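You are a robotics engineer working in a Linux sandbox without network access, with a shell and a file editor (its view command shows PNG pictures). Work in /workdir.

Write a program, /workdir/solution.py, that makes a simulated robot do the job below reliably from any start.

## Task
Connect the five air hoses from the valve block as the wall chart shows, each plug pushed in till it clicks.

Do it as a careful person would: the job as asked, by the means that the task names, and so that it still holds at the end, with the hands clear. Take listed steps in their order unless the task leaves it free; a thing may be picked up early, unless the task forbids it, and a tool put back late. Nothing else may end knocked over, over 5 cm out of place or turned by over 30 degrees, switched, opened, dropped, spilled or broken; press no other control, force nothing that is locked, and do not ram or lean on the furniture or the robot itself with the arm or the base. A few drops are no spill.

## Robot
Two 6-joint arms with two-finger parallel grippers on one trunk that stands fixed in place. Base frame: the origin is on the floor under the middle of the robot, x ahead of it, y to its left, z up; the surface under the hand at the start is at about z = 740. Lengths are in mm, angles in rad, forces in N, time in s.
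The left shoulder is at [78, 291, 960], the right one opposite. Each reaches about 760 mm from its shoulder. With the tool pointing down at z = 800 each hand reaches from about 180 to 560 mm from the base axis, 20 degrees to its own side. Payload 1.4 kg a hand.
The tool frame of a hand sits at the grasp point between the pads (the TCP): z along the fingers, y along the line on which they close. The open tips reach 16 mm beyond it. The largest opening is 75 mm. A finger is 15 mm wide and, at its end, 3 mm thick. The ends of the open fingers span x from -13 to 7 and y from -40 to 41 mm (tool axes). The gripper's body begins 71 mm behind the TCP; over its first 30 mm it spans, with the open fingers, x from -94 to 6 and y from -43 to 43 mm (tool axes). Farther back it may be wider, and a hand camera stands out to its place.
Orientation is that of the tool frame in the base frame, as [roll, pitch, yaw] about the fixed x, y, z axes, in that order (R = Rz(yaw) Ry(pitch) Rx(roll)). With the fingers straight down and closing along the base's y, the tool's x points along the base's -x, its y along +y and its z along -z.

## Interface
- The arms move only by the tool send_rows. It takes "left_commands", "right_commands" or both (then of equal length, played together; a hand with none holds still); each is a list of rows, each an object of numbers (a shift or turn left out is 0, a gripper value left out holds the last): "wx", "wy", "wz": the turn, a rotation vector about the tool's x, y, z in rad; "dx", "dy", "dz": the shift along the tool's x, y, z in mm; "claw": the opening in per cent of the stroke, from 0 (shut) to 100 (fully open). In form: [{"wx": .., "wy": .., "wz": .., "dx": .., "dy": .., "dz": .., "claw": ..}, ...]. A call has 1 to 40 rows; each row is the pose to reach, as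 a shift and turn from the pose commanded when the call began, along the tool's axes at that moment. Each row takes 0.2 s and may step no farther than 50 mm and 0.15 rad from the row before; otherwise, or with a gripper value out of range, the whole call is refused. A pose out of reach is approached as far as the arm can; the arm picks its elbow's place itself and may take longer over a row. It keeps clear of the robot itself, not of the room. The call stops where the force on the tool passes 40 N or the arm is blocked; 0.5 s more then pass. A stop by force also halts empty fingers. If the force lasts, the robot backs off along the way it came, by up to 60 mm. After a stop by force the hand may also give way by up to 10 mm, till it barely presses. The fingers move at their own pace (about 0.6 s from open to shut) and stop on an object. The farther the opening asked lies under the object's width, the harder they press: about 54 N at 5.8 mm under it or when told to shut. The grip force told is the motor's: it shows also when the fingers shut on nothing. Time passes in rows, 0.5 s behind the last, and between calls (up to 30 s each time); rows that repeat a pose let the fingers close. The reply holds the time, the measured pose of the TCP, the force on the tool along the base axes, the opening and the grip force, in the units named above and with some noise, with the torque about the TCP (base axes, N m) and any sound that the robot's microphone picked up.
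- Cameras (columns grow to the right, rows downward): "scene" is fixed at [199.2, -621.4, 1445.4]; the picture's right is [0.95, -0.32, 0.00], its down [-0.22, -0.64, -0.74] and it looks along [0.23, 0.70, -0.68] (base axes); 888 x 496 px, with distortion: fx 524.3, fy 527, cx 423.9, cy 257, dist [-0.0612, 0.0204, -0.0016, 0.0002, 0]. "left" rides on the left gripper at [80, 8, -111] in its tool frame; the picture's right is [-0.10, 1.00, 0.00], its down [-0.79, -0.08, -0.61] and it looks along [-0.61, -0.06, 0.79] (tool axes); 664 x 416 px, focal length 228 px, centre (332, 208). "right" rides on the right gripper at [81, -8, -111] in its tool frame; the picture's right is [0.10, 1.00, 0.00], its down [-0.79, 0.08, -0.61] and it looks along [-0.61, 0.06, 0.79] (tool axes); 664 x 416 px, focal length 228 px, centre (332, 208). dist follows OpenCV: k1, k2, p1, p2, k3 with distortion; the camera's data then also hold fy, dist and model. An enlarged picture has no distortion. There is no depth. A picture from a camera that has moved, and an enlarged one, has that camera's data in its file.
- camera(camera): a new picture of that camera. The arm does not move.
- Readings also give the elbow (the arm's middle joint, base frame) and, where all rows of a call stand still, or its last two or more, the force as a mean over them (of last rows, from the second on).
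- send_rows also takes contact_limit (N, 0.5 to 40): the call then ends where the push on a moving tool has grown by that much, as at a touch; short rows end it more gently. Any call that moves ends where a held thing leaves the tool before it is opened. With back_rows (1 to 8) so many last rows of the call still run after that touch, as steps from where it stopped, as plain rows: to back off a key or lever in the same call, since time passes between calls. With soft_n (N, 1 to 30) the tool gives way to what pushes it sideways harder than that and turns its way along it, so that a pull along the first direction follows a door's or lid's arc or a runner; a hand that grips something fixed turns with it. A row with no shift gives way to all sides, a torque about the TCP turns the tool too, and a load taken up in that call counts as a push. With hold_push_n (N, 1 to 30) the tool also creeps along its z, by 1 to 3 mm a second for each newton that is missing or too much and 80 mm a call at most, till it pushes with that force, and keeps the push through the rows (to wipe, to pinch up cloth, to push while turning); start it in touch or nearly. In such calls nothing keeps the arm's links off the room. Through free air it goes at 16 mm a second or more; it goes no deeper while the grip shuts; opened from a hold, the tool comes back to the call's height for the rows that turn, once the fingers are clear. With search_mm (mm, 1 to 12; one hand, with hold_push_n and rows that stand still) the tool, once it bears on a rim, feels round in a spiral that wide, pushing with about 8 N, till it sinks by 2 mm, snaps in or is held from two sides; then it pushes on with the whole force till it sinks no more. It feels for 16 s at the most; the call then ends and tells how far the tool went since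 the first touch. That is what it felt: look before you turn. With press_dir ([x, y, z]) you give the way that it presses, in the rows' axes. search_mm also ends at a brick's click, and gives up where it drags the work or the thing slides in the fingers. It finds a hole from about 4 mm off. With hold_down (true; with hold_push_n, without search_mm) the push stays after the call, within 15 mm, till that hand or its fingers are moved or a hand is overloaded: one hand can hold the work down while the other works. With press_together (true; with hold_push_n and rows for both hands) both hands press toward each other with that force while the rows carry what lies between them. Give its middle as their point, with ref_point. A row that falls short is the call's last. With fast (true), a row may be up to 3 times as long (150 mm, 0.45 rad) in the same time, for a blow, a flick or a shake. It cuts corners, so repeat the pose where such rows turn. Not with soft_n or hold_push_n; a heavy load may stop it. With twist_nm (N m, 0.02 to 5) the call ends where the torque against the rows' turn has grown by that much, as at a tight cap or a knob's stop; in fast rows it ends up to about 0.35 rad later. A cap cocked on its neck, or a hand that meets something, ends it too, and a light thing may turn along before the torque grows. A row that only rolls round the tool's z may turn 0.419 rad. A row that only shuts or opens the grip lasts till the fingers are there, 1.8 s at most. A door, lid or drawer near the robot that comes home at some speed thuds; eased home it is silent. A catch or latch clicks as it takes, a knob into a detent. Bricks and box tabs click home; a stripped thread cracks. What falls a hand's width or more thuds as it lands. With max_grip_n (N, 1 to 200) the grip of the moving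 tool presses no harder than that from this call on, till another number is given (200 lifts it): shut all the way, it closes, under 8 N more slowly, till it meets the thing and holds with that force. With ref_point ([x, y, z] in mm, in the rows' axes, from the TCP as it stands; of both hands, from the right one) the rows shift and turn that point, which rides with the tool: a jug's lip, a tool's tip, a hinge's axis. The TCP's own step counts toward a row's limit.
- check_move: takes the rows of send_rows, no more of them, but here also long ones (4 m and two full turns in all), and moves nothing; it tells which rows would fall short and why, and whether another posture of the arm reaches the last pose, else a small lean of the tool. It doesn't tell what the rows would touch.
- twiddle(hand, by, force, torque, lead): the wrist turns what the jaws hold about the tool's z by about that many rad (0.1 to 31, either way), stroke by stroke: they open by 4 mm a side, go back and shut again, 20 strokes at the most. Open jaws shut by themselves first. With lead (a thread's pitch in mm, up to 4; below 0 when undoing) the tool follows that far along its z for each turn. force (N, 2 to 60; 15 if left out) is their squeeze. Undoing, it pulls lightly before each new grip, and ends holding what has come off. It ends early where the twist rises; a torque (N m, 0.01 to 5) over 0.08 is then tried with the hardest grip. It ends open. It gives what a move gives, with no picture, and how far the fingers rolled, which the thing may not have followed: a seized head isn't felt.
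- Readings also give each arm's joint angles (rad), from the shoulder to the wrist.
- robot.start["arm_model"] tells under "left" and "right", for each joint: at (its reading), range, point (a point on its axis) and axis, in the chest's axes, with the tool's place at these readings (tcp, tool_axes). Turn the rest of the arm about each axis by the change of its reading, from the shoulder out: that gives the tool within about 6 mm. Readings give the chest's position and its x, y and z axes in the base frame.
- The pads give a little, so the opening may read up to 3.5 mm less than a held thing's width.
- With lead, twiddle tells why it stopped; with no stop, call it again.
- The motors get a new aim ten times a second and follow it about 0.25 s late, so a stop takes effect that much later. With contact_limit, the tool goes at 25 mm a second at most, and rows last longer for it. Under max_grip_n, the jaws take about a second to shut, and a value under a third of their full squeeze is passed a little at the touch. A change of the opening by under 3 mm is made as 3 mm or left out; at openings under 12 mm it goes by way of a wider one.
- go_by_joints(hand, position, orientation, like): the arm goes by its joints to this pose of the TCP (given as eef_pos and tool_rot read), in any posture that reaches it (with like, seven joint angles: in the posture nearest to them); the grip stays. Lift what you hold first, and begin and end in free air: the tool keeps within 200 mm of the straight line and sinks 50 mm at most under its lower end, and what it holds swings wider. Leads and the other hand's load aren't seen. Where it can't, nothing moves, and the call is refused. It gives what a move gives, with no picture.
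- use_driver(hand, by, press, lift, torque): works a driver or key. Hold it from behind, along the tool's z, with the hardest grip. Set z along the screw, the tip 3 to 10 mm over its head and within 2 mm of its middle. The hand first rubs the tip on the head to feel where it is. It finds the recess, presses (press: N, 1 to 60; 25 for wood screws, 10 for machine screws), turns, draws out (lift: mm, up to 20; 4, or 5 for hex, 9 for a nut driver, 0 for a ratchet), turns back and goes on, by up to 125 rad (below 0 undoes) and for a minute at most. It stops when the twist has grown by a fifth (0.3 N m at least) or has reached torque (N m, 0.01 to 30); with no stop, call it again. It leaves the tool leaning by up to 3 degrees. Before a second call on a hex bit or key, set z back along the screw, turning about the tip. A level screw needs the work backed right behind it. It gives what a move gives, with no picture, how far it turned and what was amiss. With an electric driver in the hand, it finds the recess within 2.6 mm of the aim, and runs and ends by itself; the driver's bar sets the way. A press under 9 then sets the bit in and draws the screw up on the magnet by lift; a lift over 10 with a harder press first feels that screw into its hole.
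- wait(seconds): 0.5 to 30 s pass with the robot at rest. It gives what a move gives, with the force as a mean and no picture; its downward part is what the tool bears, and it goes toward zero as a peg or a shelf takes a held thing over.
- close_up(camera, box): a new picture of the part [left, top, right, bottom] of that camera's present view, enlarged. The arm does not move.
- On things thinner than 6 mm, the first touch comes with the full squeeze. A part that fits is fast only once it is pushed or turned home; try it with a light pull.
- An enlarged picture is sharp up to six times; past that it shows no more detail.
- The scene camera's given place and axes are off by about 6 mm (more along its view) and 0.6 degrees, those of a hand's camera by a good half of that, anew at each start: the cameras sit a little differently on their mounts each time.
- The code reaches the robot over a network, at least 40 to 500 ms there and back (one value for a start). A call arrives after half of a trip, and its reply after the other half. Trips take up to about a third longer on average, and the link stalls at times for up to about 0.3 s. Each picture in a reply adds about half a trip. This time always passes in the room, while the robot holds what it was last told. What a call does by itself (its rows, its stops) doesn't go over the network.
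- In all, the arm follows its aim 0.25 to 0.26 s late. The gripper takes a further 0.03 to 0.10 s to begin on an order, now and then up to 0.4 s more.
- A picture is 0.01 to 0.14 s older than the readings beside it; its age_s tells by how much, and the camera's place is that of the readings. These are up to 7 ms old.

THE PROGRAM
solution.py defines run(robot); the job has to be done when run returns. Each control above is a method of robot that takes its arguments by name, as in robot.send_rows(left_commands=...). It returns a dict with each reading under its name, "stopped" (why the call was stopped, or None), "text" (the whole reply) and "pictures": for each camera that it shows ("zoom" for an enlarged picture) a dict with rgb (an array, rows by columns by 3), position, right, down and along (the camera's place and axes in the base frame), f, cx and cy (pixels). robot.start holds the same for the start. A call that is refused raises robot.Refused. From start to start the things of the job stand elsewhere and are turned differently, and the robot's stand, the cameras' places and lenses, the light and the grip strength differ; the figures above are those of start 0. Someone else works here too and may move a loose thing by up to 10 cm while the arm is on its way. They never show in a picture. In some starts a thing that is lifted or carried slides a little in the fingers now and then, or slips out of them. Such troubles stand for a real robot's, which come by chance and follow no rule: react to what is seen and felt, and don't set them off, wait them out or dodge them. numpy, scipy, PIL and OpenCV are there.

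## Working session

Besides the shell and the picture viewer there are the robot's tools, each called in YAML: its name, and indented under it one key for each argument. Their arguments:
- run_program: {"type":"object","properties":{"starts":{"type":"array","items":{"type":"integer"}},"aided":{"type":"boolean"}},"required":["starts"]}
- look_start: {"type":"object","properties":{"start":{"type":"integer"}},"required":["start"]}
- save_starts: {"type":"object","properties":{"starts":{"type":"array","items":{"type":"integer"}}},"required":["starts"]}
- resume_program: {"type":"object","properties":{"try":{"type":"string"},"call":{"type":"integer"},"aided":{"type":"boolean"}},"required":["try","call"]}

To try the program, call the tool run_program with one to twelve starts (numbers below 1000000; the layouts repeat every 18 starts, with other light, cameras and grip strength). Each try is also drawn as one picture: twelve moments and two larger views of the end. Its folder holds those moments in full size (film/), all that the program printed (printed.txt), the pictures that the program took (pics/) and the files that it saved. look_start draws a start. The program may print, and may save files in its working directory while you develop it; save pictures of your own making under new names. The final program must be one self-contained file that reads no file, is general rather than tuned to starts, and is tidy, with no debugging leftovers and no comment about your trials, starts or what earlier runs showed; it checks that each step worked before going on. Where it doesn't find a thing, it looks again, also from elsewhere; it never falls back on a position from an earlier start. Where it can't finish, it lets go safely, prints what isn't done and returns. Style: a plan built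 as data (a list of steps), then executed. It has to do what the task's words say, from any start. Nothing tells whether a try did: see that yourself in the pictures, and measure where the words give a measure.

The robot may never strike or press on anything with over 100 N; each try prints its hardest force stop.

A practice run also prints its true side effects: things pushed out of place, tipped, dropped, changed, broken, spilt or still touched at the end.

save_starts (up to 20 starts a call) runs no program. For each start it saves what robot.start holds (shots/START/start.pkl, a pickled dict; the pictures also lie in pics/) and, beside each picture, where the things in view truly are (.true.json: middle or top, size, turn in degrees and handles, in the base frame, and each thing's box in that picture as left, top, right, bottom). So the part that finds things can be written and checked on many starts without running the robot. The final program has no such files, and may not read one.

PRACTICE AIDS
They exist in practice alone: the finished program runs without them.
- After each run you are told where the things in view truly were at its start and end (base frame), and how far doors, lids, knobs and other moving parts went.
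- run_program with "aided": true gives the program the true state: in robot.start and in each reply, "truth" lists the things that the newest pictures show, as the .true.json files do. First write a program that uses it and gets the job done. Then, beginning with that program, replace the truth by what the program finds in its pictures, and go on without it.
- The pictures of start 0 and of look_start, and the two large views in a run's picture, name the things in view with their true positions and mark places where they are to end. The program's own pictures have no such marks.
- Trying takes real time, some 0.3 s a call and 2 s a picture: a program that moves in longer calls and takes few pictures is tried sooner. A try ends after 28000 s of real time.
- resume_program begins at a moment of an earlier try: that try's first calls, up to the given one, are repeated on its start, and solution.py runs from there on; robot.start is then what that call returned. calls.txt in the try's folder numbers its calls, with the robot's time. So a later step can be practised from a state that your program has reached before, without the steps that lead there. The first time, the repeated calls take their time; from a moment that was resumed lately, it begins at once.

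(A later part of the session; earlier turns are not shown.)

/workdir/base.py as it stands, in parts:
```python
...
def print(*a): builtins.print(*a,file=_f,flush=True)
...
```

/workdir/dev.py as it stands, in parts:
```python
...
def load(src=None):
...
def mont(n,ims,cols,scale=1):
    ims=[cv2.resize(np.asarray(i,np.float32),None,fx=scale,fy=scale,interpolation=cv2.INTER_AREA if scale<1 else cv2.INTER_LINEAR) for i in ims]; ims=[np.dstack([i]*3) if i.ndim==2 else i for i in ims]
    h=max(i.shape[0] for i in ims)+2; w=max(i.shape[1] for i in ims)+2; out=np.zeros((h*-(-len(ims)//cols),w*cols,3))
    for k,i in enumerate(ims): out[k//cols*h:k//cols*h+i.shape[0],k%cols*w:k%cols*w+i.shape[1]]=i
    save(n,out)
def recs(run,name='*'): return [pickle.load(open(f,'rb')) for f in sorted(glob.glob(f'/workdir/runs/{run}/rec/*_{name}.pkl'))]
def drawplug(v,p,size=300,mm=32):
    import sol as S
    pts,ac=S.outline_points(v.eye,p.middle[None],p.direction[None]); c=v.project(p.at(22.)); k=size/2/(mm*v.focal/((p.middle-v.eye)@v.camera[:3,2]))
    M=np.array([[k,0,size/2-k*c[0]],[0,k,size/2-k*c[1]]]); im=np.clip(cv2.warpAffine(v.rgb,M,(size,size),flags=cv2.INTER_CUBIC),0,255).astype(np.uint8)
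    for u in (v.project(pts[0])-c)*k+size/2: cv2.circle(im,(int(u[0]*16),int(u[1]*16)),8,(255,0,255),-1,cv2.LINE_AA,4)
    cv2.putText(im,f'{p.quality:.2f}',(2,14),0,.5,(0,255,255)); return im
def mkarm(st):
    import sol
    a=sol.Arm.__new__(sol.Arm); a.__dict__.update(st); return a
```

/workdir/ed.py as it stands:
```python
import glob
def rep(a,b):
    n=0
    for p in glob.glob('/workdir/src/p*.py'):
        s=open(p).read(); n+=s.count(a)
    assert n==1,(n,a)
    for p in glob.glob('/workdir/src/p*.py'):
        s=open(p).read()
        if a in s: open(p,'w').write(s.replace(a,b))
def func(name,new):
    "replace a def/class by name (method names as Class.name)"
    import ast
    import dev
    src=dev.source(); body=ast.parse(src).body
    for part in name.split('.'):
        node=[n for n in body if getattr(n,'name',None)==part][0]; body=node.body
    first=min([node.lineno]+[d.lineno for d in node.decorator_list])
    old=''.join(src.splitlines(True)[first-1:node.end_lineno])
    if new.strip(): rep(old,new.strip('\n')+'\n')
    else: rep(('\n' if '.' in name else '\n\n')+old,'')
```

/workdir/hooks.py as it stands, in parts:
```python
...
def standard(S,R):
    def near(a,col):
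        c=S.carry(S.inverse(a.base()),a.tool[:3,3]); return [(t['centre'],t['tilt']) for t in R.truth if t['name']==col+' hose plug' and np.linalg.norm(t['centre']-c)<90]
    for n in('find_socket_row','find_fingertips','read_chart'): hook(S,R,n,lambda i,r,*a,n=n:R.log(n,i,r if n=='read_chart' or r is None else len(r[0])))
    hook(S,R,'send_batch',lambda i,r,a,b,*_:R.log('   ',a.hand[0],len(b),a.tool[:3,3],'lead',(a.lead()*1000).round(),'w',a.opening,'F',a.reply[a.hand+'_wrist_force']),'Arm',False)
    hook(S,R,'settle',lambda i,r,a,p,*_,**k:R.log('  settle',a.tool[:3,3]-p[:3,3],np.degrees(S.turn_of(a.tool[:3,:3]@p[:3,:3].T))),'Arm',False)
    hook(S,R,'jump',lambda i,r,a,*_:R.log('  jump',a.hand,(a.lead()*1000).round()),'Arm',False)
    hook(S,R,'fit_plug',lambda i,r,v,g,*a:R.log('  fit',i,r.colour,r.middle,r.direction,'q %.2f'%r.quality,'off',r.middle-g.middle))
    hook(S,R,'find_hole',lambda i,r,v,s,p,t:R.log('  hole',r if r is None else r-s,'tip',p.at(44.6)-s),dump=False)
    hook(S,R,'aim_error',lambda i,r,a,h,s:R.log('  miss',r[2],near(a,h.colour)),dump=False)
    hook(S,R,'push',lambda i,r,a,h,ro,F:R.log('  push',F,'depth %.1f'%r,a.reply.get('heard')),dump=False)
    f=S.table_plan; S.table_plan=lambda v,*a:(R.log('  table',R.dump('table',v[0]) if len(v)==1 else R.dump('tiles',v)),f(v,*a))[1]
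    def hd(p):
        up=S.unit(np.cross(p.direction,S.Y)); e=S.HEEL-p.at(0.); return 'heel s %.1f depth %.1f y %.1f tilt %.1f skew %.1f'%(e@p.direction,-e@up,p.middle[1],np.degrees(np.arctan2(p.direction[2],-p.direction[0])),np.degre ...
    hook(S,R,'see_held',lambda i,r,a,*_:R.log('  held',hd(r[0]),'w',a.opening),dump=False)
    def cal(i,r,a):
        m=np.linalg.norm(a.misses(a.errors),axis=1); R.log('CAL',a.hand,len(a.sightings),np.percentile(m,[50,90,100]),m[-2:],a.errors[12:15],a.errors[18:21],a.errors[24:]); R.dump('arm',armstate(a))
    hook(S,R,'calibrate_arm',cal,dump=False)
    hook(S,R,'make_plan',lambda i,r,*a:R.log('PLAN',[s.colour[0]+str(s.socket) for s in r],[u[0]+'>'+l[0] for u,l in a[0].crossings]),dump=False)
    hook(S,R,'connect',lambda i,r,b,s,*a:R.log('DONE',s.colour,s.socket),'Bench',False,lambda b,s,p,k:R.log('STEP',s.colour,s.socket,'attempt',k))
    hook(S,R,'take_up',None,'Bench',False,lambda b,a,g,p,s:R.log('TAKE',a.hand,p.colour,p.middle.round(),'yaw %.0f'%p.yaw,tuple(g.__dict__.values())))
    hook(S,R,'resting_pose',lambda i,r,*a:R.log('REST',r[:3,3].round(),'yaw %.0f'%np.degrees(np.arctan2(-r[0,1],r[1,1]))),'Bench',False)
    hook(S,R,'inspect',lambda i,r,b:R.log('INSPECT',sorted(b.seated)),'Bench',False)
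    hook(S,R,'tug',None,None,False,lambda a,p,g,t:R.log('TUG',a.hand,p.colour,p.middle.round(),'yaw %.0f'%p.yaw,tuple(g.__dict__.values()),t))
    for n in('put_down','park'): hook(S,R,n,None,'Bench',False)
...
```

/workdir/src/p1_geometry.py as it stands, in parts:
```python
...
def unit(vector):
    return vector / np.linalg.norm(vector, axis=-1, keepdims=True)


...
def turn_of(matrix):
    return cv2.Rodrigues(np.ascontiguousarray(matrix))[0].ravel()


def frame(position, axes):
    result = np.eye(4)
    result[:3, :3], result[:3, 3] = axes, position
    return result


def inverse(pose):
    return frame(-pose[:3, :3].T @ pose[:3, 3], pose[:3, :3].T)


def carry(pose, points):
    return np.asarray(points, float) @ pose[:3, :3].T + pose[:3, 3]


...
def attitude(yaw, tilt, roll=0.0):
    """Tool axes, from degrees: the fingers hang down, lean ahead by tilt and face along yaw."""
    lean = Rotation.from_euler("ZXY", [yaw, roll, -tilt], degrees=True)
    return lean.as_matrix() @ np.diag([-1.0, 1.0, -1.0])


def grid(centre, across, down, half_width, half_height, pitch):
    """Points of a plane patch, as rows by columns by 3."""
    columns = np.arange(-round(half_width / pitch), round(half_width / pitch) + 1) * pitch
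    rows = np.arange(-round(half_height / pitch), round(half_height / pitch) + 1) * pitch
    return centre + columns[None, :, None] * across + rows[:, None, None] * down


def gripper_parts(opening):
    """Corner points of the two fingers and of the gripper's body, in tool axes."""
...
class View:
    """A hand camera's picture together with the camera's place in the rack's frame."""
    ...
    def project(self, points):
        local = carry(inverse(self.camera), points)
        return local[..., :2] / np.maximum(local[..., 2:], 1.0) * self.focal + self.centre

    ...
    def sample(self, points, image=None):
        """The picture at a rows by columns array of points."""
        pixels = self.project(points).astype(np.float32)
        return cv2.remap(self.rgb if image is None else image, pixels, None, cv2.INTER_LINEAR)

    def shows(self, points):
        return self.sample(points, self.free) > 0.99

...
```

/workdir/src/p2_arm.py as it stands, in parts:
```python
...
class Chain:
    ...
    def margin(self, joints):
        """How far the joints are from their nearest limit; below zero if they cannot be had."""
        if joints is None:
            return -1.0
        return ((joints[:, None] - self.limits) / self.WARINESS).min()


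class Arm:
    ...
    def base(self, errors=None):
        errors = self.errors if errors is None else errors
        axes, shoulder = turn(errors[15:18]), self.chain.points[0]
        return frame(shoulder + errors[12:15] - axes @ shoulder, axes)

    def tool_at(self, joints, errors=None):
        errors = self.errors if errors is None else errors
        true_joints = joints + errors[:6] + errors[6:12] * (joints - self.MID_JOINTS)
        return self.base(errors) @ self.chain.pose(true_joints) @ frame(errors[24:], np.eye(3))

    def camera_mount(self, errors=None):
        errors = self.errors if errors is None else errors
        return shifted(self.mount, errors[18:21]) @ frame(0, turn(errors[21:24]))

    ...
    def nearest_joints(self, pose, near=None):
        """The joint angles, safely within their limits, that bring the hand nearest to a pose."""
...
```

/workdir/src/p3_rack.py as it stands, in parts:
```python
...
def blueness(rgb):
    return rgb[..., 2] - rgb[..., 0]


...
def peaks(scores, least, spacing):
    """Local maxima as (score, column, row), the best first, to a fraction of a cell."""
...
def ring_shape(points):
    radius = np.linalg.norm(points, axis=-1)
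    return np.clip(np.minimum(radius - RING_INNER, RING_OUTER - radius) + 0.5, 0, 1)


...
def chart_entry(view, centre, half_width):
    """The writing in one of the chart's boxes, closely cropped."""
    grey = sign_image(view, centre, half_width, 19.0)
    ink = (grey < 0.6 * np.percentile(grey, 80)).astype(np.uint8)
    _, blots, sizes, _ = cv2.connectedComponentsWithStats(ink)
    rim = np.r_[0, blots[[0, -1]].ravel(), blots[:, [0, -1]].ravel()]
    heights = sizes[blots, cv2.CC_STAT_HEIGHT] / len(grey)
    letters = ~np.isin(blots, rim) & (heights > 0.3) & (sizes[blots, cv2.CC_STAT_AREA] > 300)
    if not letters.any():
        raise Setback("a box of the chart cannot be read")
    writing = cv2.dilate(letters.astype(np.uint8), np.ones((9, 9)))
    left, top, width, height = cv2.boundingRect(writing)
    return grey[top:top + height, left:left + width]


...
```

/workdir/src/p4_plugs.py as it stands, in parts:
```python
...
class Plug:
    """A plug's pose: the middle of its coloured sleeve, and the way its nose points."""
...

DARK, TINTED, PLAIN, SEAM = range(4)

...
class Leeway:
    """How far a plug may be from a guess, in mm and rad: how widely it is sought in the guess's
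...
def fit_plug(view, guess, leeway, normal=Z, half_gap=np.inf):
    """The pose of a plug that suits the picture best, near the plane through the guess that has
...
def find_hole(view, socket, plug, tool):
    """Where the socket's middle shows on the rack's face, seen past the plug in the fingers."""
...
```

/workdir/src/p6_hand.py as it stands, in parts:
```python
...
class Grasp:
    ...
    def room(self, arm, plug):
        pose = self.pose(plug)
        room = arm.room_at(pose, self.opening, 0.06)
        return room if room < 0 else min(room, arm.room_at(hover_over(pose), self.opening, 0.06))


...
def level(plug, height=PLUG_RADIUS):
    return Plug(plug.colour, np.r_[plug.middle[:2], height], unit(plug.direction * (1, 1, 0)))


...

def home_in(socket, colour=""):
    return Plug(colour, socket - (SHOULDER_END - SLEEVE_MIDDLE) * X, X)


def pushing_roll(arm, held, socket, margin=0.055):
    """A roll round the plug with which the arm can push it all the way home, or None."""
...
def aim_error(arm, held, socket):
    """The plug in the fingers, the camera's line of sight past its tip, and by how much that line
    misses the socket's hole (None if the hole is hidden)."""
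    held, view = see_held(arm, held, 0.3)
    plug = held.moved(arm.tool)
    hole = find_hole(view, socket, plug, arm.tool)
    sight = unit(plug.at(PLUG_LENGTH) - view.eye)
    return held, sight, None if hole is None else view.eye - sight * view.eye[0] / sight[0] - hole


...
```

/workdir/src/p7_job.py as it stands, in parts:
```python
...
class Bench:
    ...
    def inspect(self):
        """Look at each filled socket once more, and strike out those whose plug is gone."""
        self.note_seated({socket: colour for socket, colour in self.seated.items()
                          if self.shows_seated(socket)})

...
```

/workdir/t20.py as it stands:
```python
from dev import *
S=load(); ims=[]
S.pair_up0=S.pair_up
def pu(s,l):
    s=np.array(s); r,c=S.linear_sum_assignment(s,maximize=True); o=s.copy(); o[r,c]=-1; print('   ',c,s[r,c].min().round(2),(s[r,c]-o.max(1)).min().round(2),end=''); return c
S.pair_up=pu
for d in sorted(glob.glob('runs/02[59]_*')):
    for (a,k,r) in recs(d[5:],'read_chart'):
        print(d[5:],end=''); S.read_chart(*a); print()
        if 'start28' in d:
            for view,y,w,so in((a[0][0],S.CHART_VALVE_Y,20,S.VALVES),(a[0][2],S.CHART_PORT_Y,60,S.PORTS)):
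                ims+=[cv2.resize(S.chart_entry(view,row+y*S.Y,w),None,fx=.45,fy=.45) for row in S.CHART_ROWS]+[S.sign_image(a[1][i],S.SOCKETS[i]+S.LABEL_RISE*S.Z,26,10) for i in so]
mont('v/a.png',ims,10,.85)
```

```bash
cd /workdir; tail -1 runs/030_start21/log.txt | sed 's/ hose plug//g'; cat > t21.py <<'E'
from dev import *
S=load(); D=recs('030_start21','seat'); ims=[]
for T in(20,5):
  for k,c,t,v in D:
    if t!=T: continue
    p=S.fit_plug(v,S.home_in(S.SOCKETS[k],c),S.Leeway(10.,.1,2.)); ims.append(drawplug(v,p,300,26)); print(k,t,p.at(S.SHOULDER_END)-S.SOCKETS[k],p.direction,v.eye-S.SOCKETS[k])
mont('v/a.png',ims,5)
E
python t21.py
```

```text
[43 911] [('yellow', [535.0, 122.0, 782.0]), ('yellow', [535.0, -100.0, 782.0]), ('blue', [535.0, 350.0, 782.0]), ('blue', [535.0, 85.0, 782.0]), ('green', [533.0, 50.0, 782.0]), ('green', [534.0, -256.0, 782.0]), ('red', [535.0, 220.0, 782.0]), ('red', [535.0, 14.0, 782.0]), ('white', [535.0, -22.0, 782.0]), ('white', [535.0, -177.0, 782.0])]
0 20 [-1.09 -1.05  1.06] [ 1.    0.   -0.01] [-192.34   12.96  170.15]
1 20 [-0.32 -0.65  1.63] [ 1.   -0.01  0.01] [-189.97   12.25  165.91]
2 20 [-0.62  0.5   1.85] [ 1. -0.  0.] [-189.81   12.49  164.8 ]
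3 20 [-1.05 -1.33  1.39] [1.   0.05 0.03] [-189.75   12.34  163.16]
4 20 [-2.35  0.34  2.21] [1.   0.01 0.02] [-188.52   11.88  163.76]
5 20 [-0.12  1.83  1.86] [1.   0.   0.02] [-189.08   12.39  162.8 ]
6 20 [-0.73 -2.32  0.9 ] [1.   0.   0.01] [-184.03   -8.31  167.2 ]
7 20 [ 1.72 -1.31  1.59] [1.   0.01 0.03] [-184.44   -3.95  162.46]
8 20 [ 0.66 -0.55  1.94] [ 1.   -0.04  0.03] [-184.52   -4.18  164.08]
9 20 [0.14 0.11 1.9 ] [ 1.   -0.02  0.03] [-184.55   -4.61  163.26]
0 5 [-2.28 -1.16  1.61] [ 1.    0.   -0.01] [-129.26   12.54  206.12]
1 5 [-2.02  1.29  2.46] [1. 0. 0.] [-127.39   10.57  205.87]
2 5 [-1.91  1.5   2.33] [ 1.    0.   -0.01] [-134.64   13.56  198.47]
3 5 [-1.43  1.69  1.4 ] [1.   0.05 0.02] [-139.73   16.7   192.58]
4 5 [-2.69  1.87  2.22] [1.   0.01 0.02] [-146.16   20.49  187.12]
5 5 [-1.05  1.8   1.76] [ 1.   -0.    0.02] [-151.8    24.64  179.62]
6 5 [ 0.94 -2.94  1.6 ] [ 1.   -0.    0.02] [-144.55  -16.15  182.76]
7 5 [ 0.58 -1.28  0.78] [1.   0.02 0.01] [-130.69   -8.03  194.3 ]
8 5 [-0.47  0.52  1.58] [ 1.   -0.03  0.  ] [-121.57   -3.59  200.4 ]
9 5 [-0.42  0.49  1.33] [ 1.   -0.01 -0.  ] [-122.     -4.17  201.16]
```

View /workdir/v/a.png

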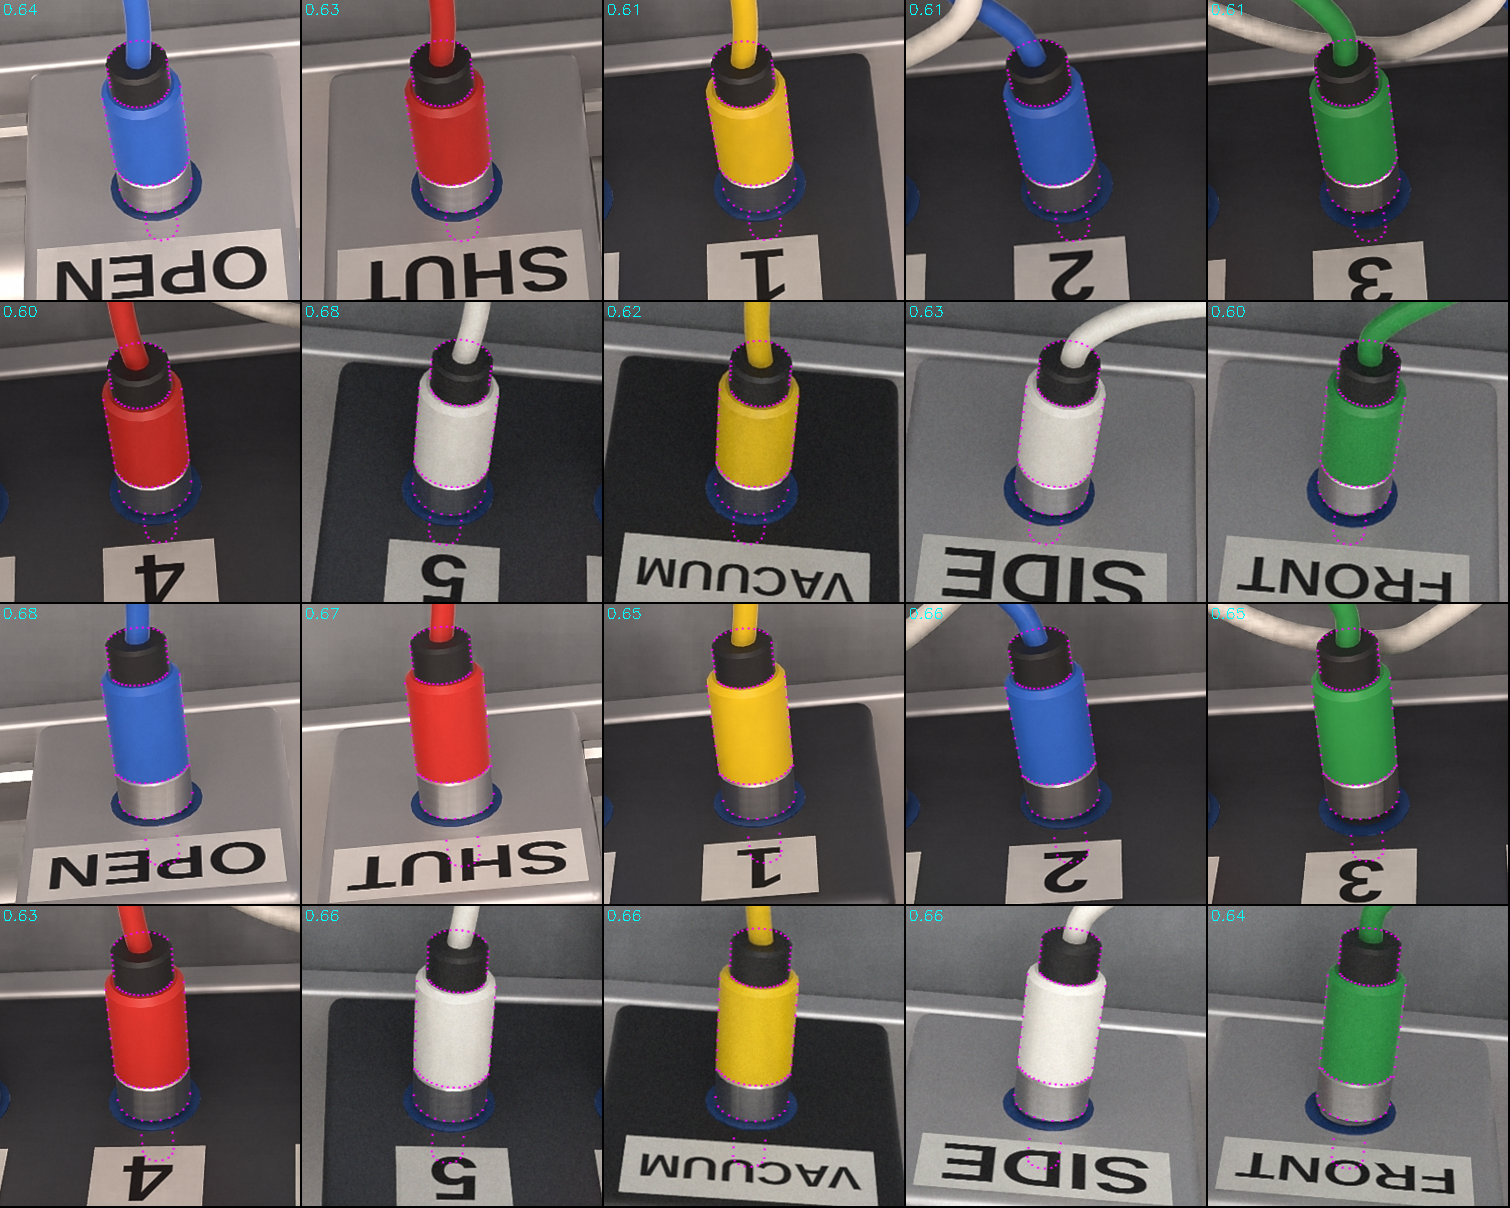

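```bash
cd /workdir && cp -r src old/src_029 && cat > /tmp/e.py <<'E'
import sys; sys.path.insert(0,'/workdir')
from ed import *
func('find_hole','''def find_hole(view, socket, plug, fingers=()):
    """Where the socket's middle shows on the rack's face, seen past a plug and the fingers."""
    pitch, half, reach = 0.125, 11.0, 7.0
    points = grid(socket, Y, Z, half, half, pitch)
    usable = np.ones_like(view.free)
    rounds = np.array([(0, np.cos(angle), np.sin(angle)) for angle in np.arange(0, 6.28, 0.3)])
    hiding = [np.vstack([plug.at(station) + (radius + 0.5) * rounds for station in (0.0, end)])
              for end, radius in ((SHOULDER_END, PLUG_RADIUS), (PLUG_LENGTH, NOSE_RADIUS))]
    for part in (*hiding, *fingers):
        cv2.fillConvexPoly(usable, cv2.convexHull(view.project(part).astype(np.int32)), 0)
    mask = (view.sample(points, usable) > 0.99).astype(np.float32)
    rings = ring_shape(grid(0, Y, Z, half + reach, half + reach, pitch)).astype(np.float32)
    face = blueness(view.sample(points))
    scores = cv2.matchTemplate(rings, face, cv2.TM_CCOEFF_NORMED, mask=mask)
    found = peaks(np.nan_to_num(scores, posinf=0, neginf=0), 0.6, 9)
    if mask.mean() < 0.1 or not found:
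        return None
    _, column, row = found[0]
    return socket + (reach - column * pitch) * Y + (reach - row * pitch) * Z


def stand_off(view, socket, colour):
    """How far a socket's plug stands out from its seat: infinite if there is no plug to be seen,
    None if the socket's ring is hidden."""
    plug = fit_plug(view, home_in(socket - 3 * X, colour), Leeway(10.0, 0.2))
    if plug.quality < 0.35:
        return np.inf
    hole = find_hole(view, socket, plug)
    if hole is None:
        return None
    sight = plug.at(SHOULDER_END) - view.eye
    return -view.eye[0] - sight[0] * (hole[2] - view.eye[2]) / sight[2]
''')
rep('''    hole = find_hole(view, socket, plug, arm.tool)
''','''    fingers = [carry(arm.tool, finger + held.middle[1] * Y) for finger in gripper_parts(11.0)[:2]]
    hole = find_hole(view, socket, plug, fingers)
''')
func('home_in','')
rep('''DARK, TINTED, PLAIN, SEAM = range(4)''','''def home_in(socket, colour=""):
    return Plug(colour, socket - (SHOULDER_END - SLEEVE_MIDDLE) * X, X)


DARK, TINTED, PLAIN, SEAM = range(4)''')
rep('''    heights = sizes[blots, cv2.CC_STAT_HEIGHT] / len(grey)
    letters = ~np.isin(blots, rim) & (heights > 0.3) & (sizes[blots, cv2.CC_STAT_AREA] > 300)
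''','''    _, _, widths, heights, areas = sizes.T
    lettered = ((0.3 * len(grey) < heights) & (heights < 0.68 * len(grey))
                & (areas > np.maximum(300, 0.22 * widths * heights)))
    letters = ~np.isin(blots, rim) & lettered[blots]
''')
E
python /tmp/e.py && python - <<'E'
from dev import *
S=load(); D=recs('030_start21','seat')
for T in(20,5): print(T,[ (k,None if (g:=S.stand_off(v,S.SOCKETS[k],c)) is None else round(float(g),2)) for k,c,t,v in D if t==T])
E
python t20.py | awk '{print $1,$(NF-8),$(NF-1),$NF}' | tr '\n' ';'
```

```text
20 [(0, -0.42), (1, -0.46), (2, -0.41), (3, 0.09), (4, 1.53), (5, 0.06), (6, 0.27), (7, -0.19), (8, 0.09), (9, 0.48)]
5 [(0, -0.15), (1, -0.19), (2, -0.03), (3, 0.2), (4, 1.68), (5, -0.03), (6, 0.13), (7, 0.02), (8, 0.29), (9, 1.15)]
025_start0 0.98 0.95 0.42;025_start11 0.97 0.93 0.43;025_start14 0.97 0.96 0.42;025_start16 0.98 0.95 0.41;025_start17 0.97 0.96 0.4;025_start7 0.97 0.95 0.41;025_start8 0.96 0.95 0.41;025_start9 0.97 0.95 0.4;029_start12 0.97 0.97 0.4;029_start13 0.97 0.95 0.39;029_start15 0.96 0.95 0.42;029_start19 0.97 0.96 0.42;029_start21 0.97 0.96 0.4;029_start22 0.96 0.95 0.39;029_start27 0.97 0.96 0.39;029_start28 0.98 0.97 0.41;029_start28 0.97 0.96 0.41;029_start28 0.98 0.97 0.4;029_start32 0.98 0.96 0.42;029_start8 0.97 0.95 0.39;
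```

```bash
cd /workdir && cat > t22.py <<'E'
from dev import *
import itertools
S=load(); T=S.TABLE[::4,::4]
arms=[[mkarm(s) for s in recs(r,'arm')[-2:]] for r in('029_start27','029_start28','029_start22','025_start0','025_start16','025_start7','025_start17')]
print([S.carry(S.inverse(a[0].base()),S.SOCKETS[4]).round()[:2] for a in arms])
res=[]
for x,y,z,yaw,tilt,roll in itertools.product((-190,-160,-130),(390,),(230,260),(0,20,35),(-8,-16),(-15,-5)):
    cov=[];err=[];room=[]
    for pair in arms:
        sh=0
        for a in pair:
            p=S.frame((x,a.side*y,z),S.attitude(a.side*yaw,tilt,a.side*roll)); j=a.nearest_joints(p); t=a.tool_at(j)
            v=S.View(a.lens,j,t@a.camera_mount(),[S.carry(t,q) for q in S.gripper_parts(24.)])
            sh=sh|(v.shows(T)&(S.unit(T-v.eye)[...,2]<-.45)); err.append(np.degrees(np.linalg.norm(S.turn_of(t[:3,:3].T@p[:3,:3])))); room.append(a.chain.margin(j))
        cov.append(sh.mean())
    res.append((round(min(cov),3),round(np.mean(cov),3),round(max(err),1),round(min(room),2),(x,y,z,yaw,tilt,roll)))
for r in sorted(res,reverse=True)[:14]: print(*r)
print([r for r in res if r[4]==(-160,390,230,0,-8,-15)])
E
python t22.py; cat > t23.py <<'E'
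from dev import *
S=load(); ims=[]
for run,ids in(('029_start8',(103,244,253,268,275,301,331,336,351)),('029_start21',(141,))):
  fs=sorted(glob.glob(f'runs/{run}/rec/*fit_plug.pkl'))
  for i in ids:
    k=[n for n,f in enumerate(fs) if f.split('/')[-1].startswith('%04d'%i)][0]
    (v,g,*_),_,r=pickle.load(open(fs[k],'rb'))
    for f in fs[k-1::-1]:
        (v0,g0,lw,*_),_,r0=pickle.load(open(f,'rb'))
        if lw.swing>3 and np.linalg.norm(r0.middle[:2]-g.middle[:2])<12 and r0.quality>.35: break
    out=[]
    for h in(6.65,19,31,43,55):
        m=v0.eye+(r0.middle-v0.eye)*(h-v0.eye[2])/(r0.middle[2]-v0.eye[2])
        out.append(S.fit_plug(v,S.Plug(g.colour,m,S.level(r0).direction),S.Leeway(14.,.6,2. if h<7 else 8.,.05 if h<7 else .6)))
    b=max(out,key=lambda p:p.quality); print(i,'z0 %.0f'%r0.middle[2],np.array([p.quality for p in out]),b.middle,b.direction); ims.append(drawplug(v,b,250))
mont('v/a.png',ims,5)
E
python t23.py
```

```text
[array([552., 104.]), array([557.,  -2.]), array([ 481., -105.]), array([453.,  48.]), array([ 443., -104.]), array([439.,  50.]), array([441.,  -2.])]
0.954 0.96 11.0 0.04 (-190, 390, 260, 0, -8, -5)
0.95 0.955 15.9 0.04 (-190, 390, 260, 0, -8, -15)
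0.949 0.954 17.7 0.04 (-190, 390, 260, 0, -16, -5)
0.937 0.947 21.7 0.04 (-190, 390, 260, 0, -16, -15)
0.929 0.934 15.1 0.04 (-160, 390, 230, 0, -16, -5)
0.922 0.93 6.4 0.04 (-190, 390, 230, 0, -8, -5)
0.921 0.955 19.9 0.04 (-160, 390, 260, 0, -16, -5)
0.921 0.924 19.6 0.04 (-160, 390, 230, 0, -16, -15)
0.92 0.941 9.0 0.04 (-160, 390, 230, 0, -8, -5)
0.917 0.931 13.6 0.04 (-160, 390, 230, 0, -8, -15)
0.912 0.917 11.3 0.04 (-190, 390, 230, 0, -8, -15)
0.906 0.948 24.0 0.04 (-160, 390, 260, 0, -16, -15)
0.903 0.913 12.6 0.04 (-190, 390, 230, 0, -16, -5)
0.9 0.95 13.4 0.04 (-160, 390, 260, 0, -8, -5)
[(np.float64(0.917), np.float64(0.931), np.float64(13.6), np.float64(0.04), (-160, 390, 230, 0, -8, -15))]
103 z0 7 [0.   0.65 0.58 0.4  0.  ] [-86.33 -34.91  20.76] [-0.79 -0.23 -0.57]
244 z0 7 [ 0.25  0.31  0.32  0.   -0.  ] [-73.2  -43.54  39.95] [-0.78  0.63 -0.01]
253 z0 7 [0.   0.29 0.   0.   0.26] [-74.93 -59.07  21.11] [-0.93 -0.37 -0.03]
268 z0 7 [0.31 0.36 0.27 0.   0.  ] [-74.59 -58.2   20.28] [-0.96 -0.21  0.21]
275 z0 6 [ 0.    0.36  0.28 -0.   -0.  ] [-76.29  34.41  17.44] [-1.    0.    0.05]
301 z0 6 [ 0.29  0.27  0.29  0.33 -0.  ] [-46.91 -48.64  38.73] [-0.51 -0.84 -0.19]
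331 z0 4 [0.29 0.29 0.27 0.23 0.  ] [-47.98 -44.31   5.93] [-0.75 -0.67 -0.  ]
336 z0 6 [0.26 0.32 0.   0.   0.  ] [-61.18 -56.99  20.72] [-0.99 -0.16  0.03]
351 z0 7 [0.3  0.35 0.23 0.   0.  ] [-73.61 -57.72  21.33] [-0.96 -0.29  0.01]
141 z0 7 [0.38 0.42 0.41 0.   0.  ] [-116.03 -274.55   10.1 ] [-0.45 -0.88  0.14]
```

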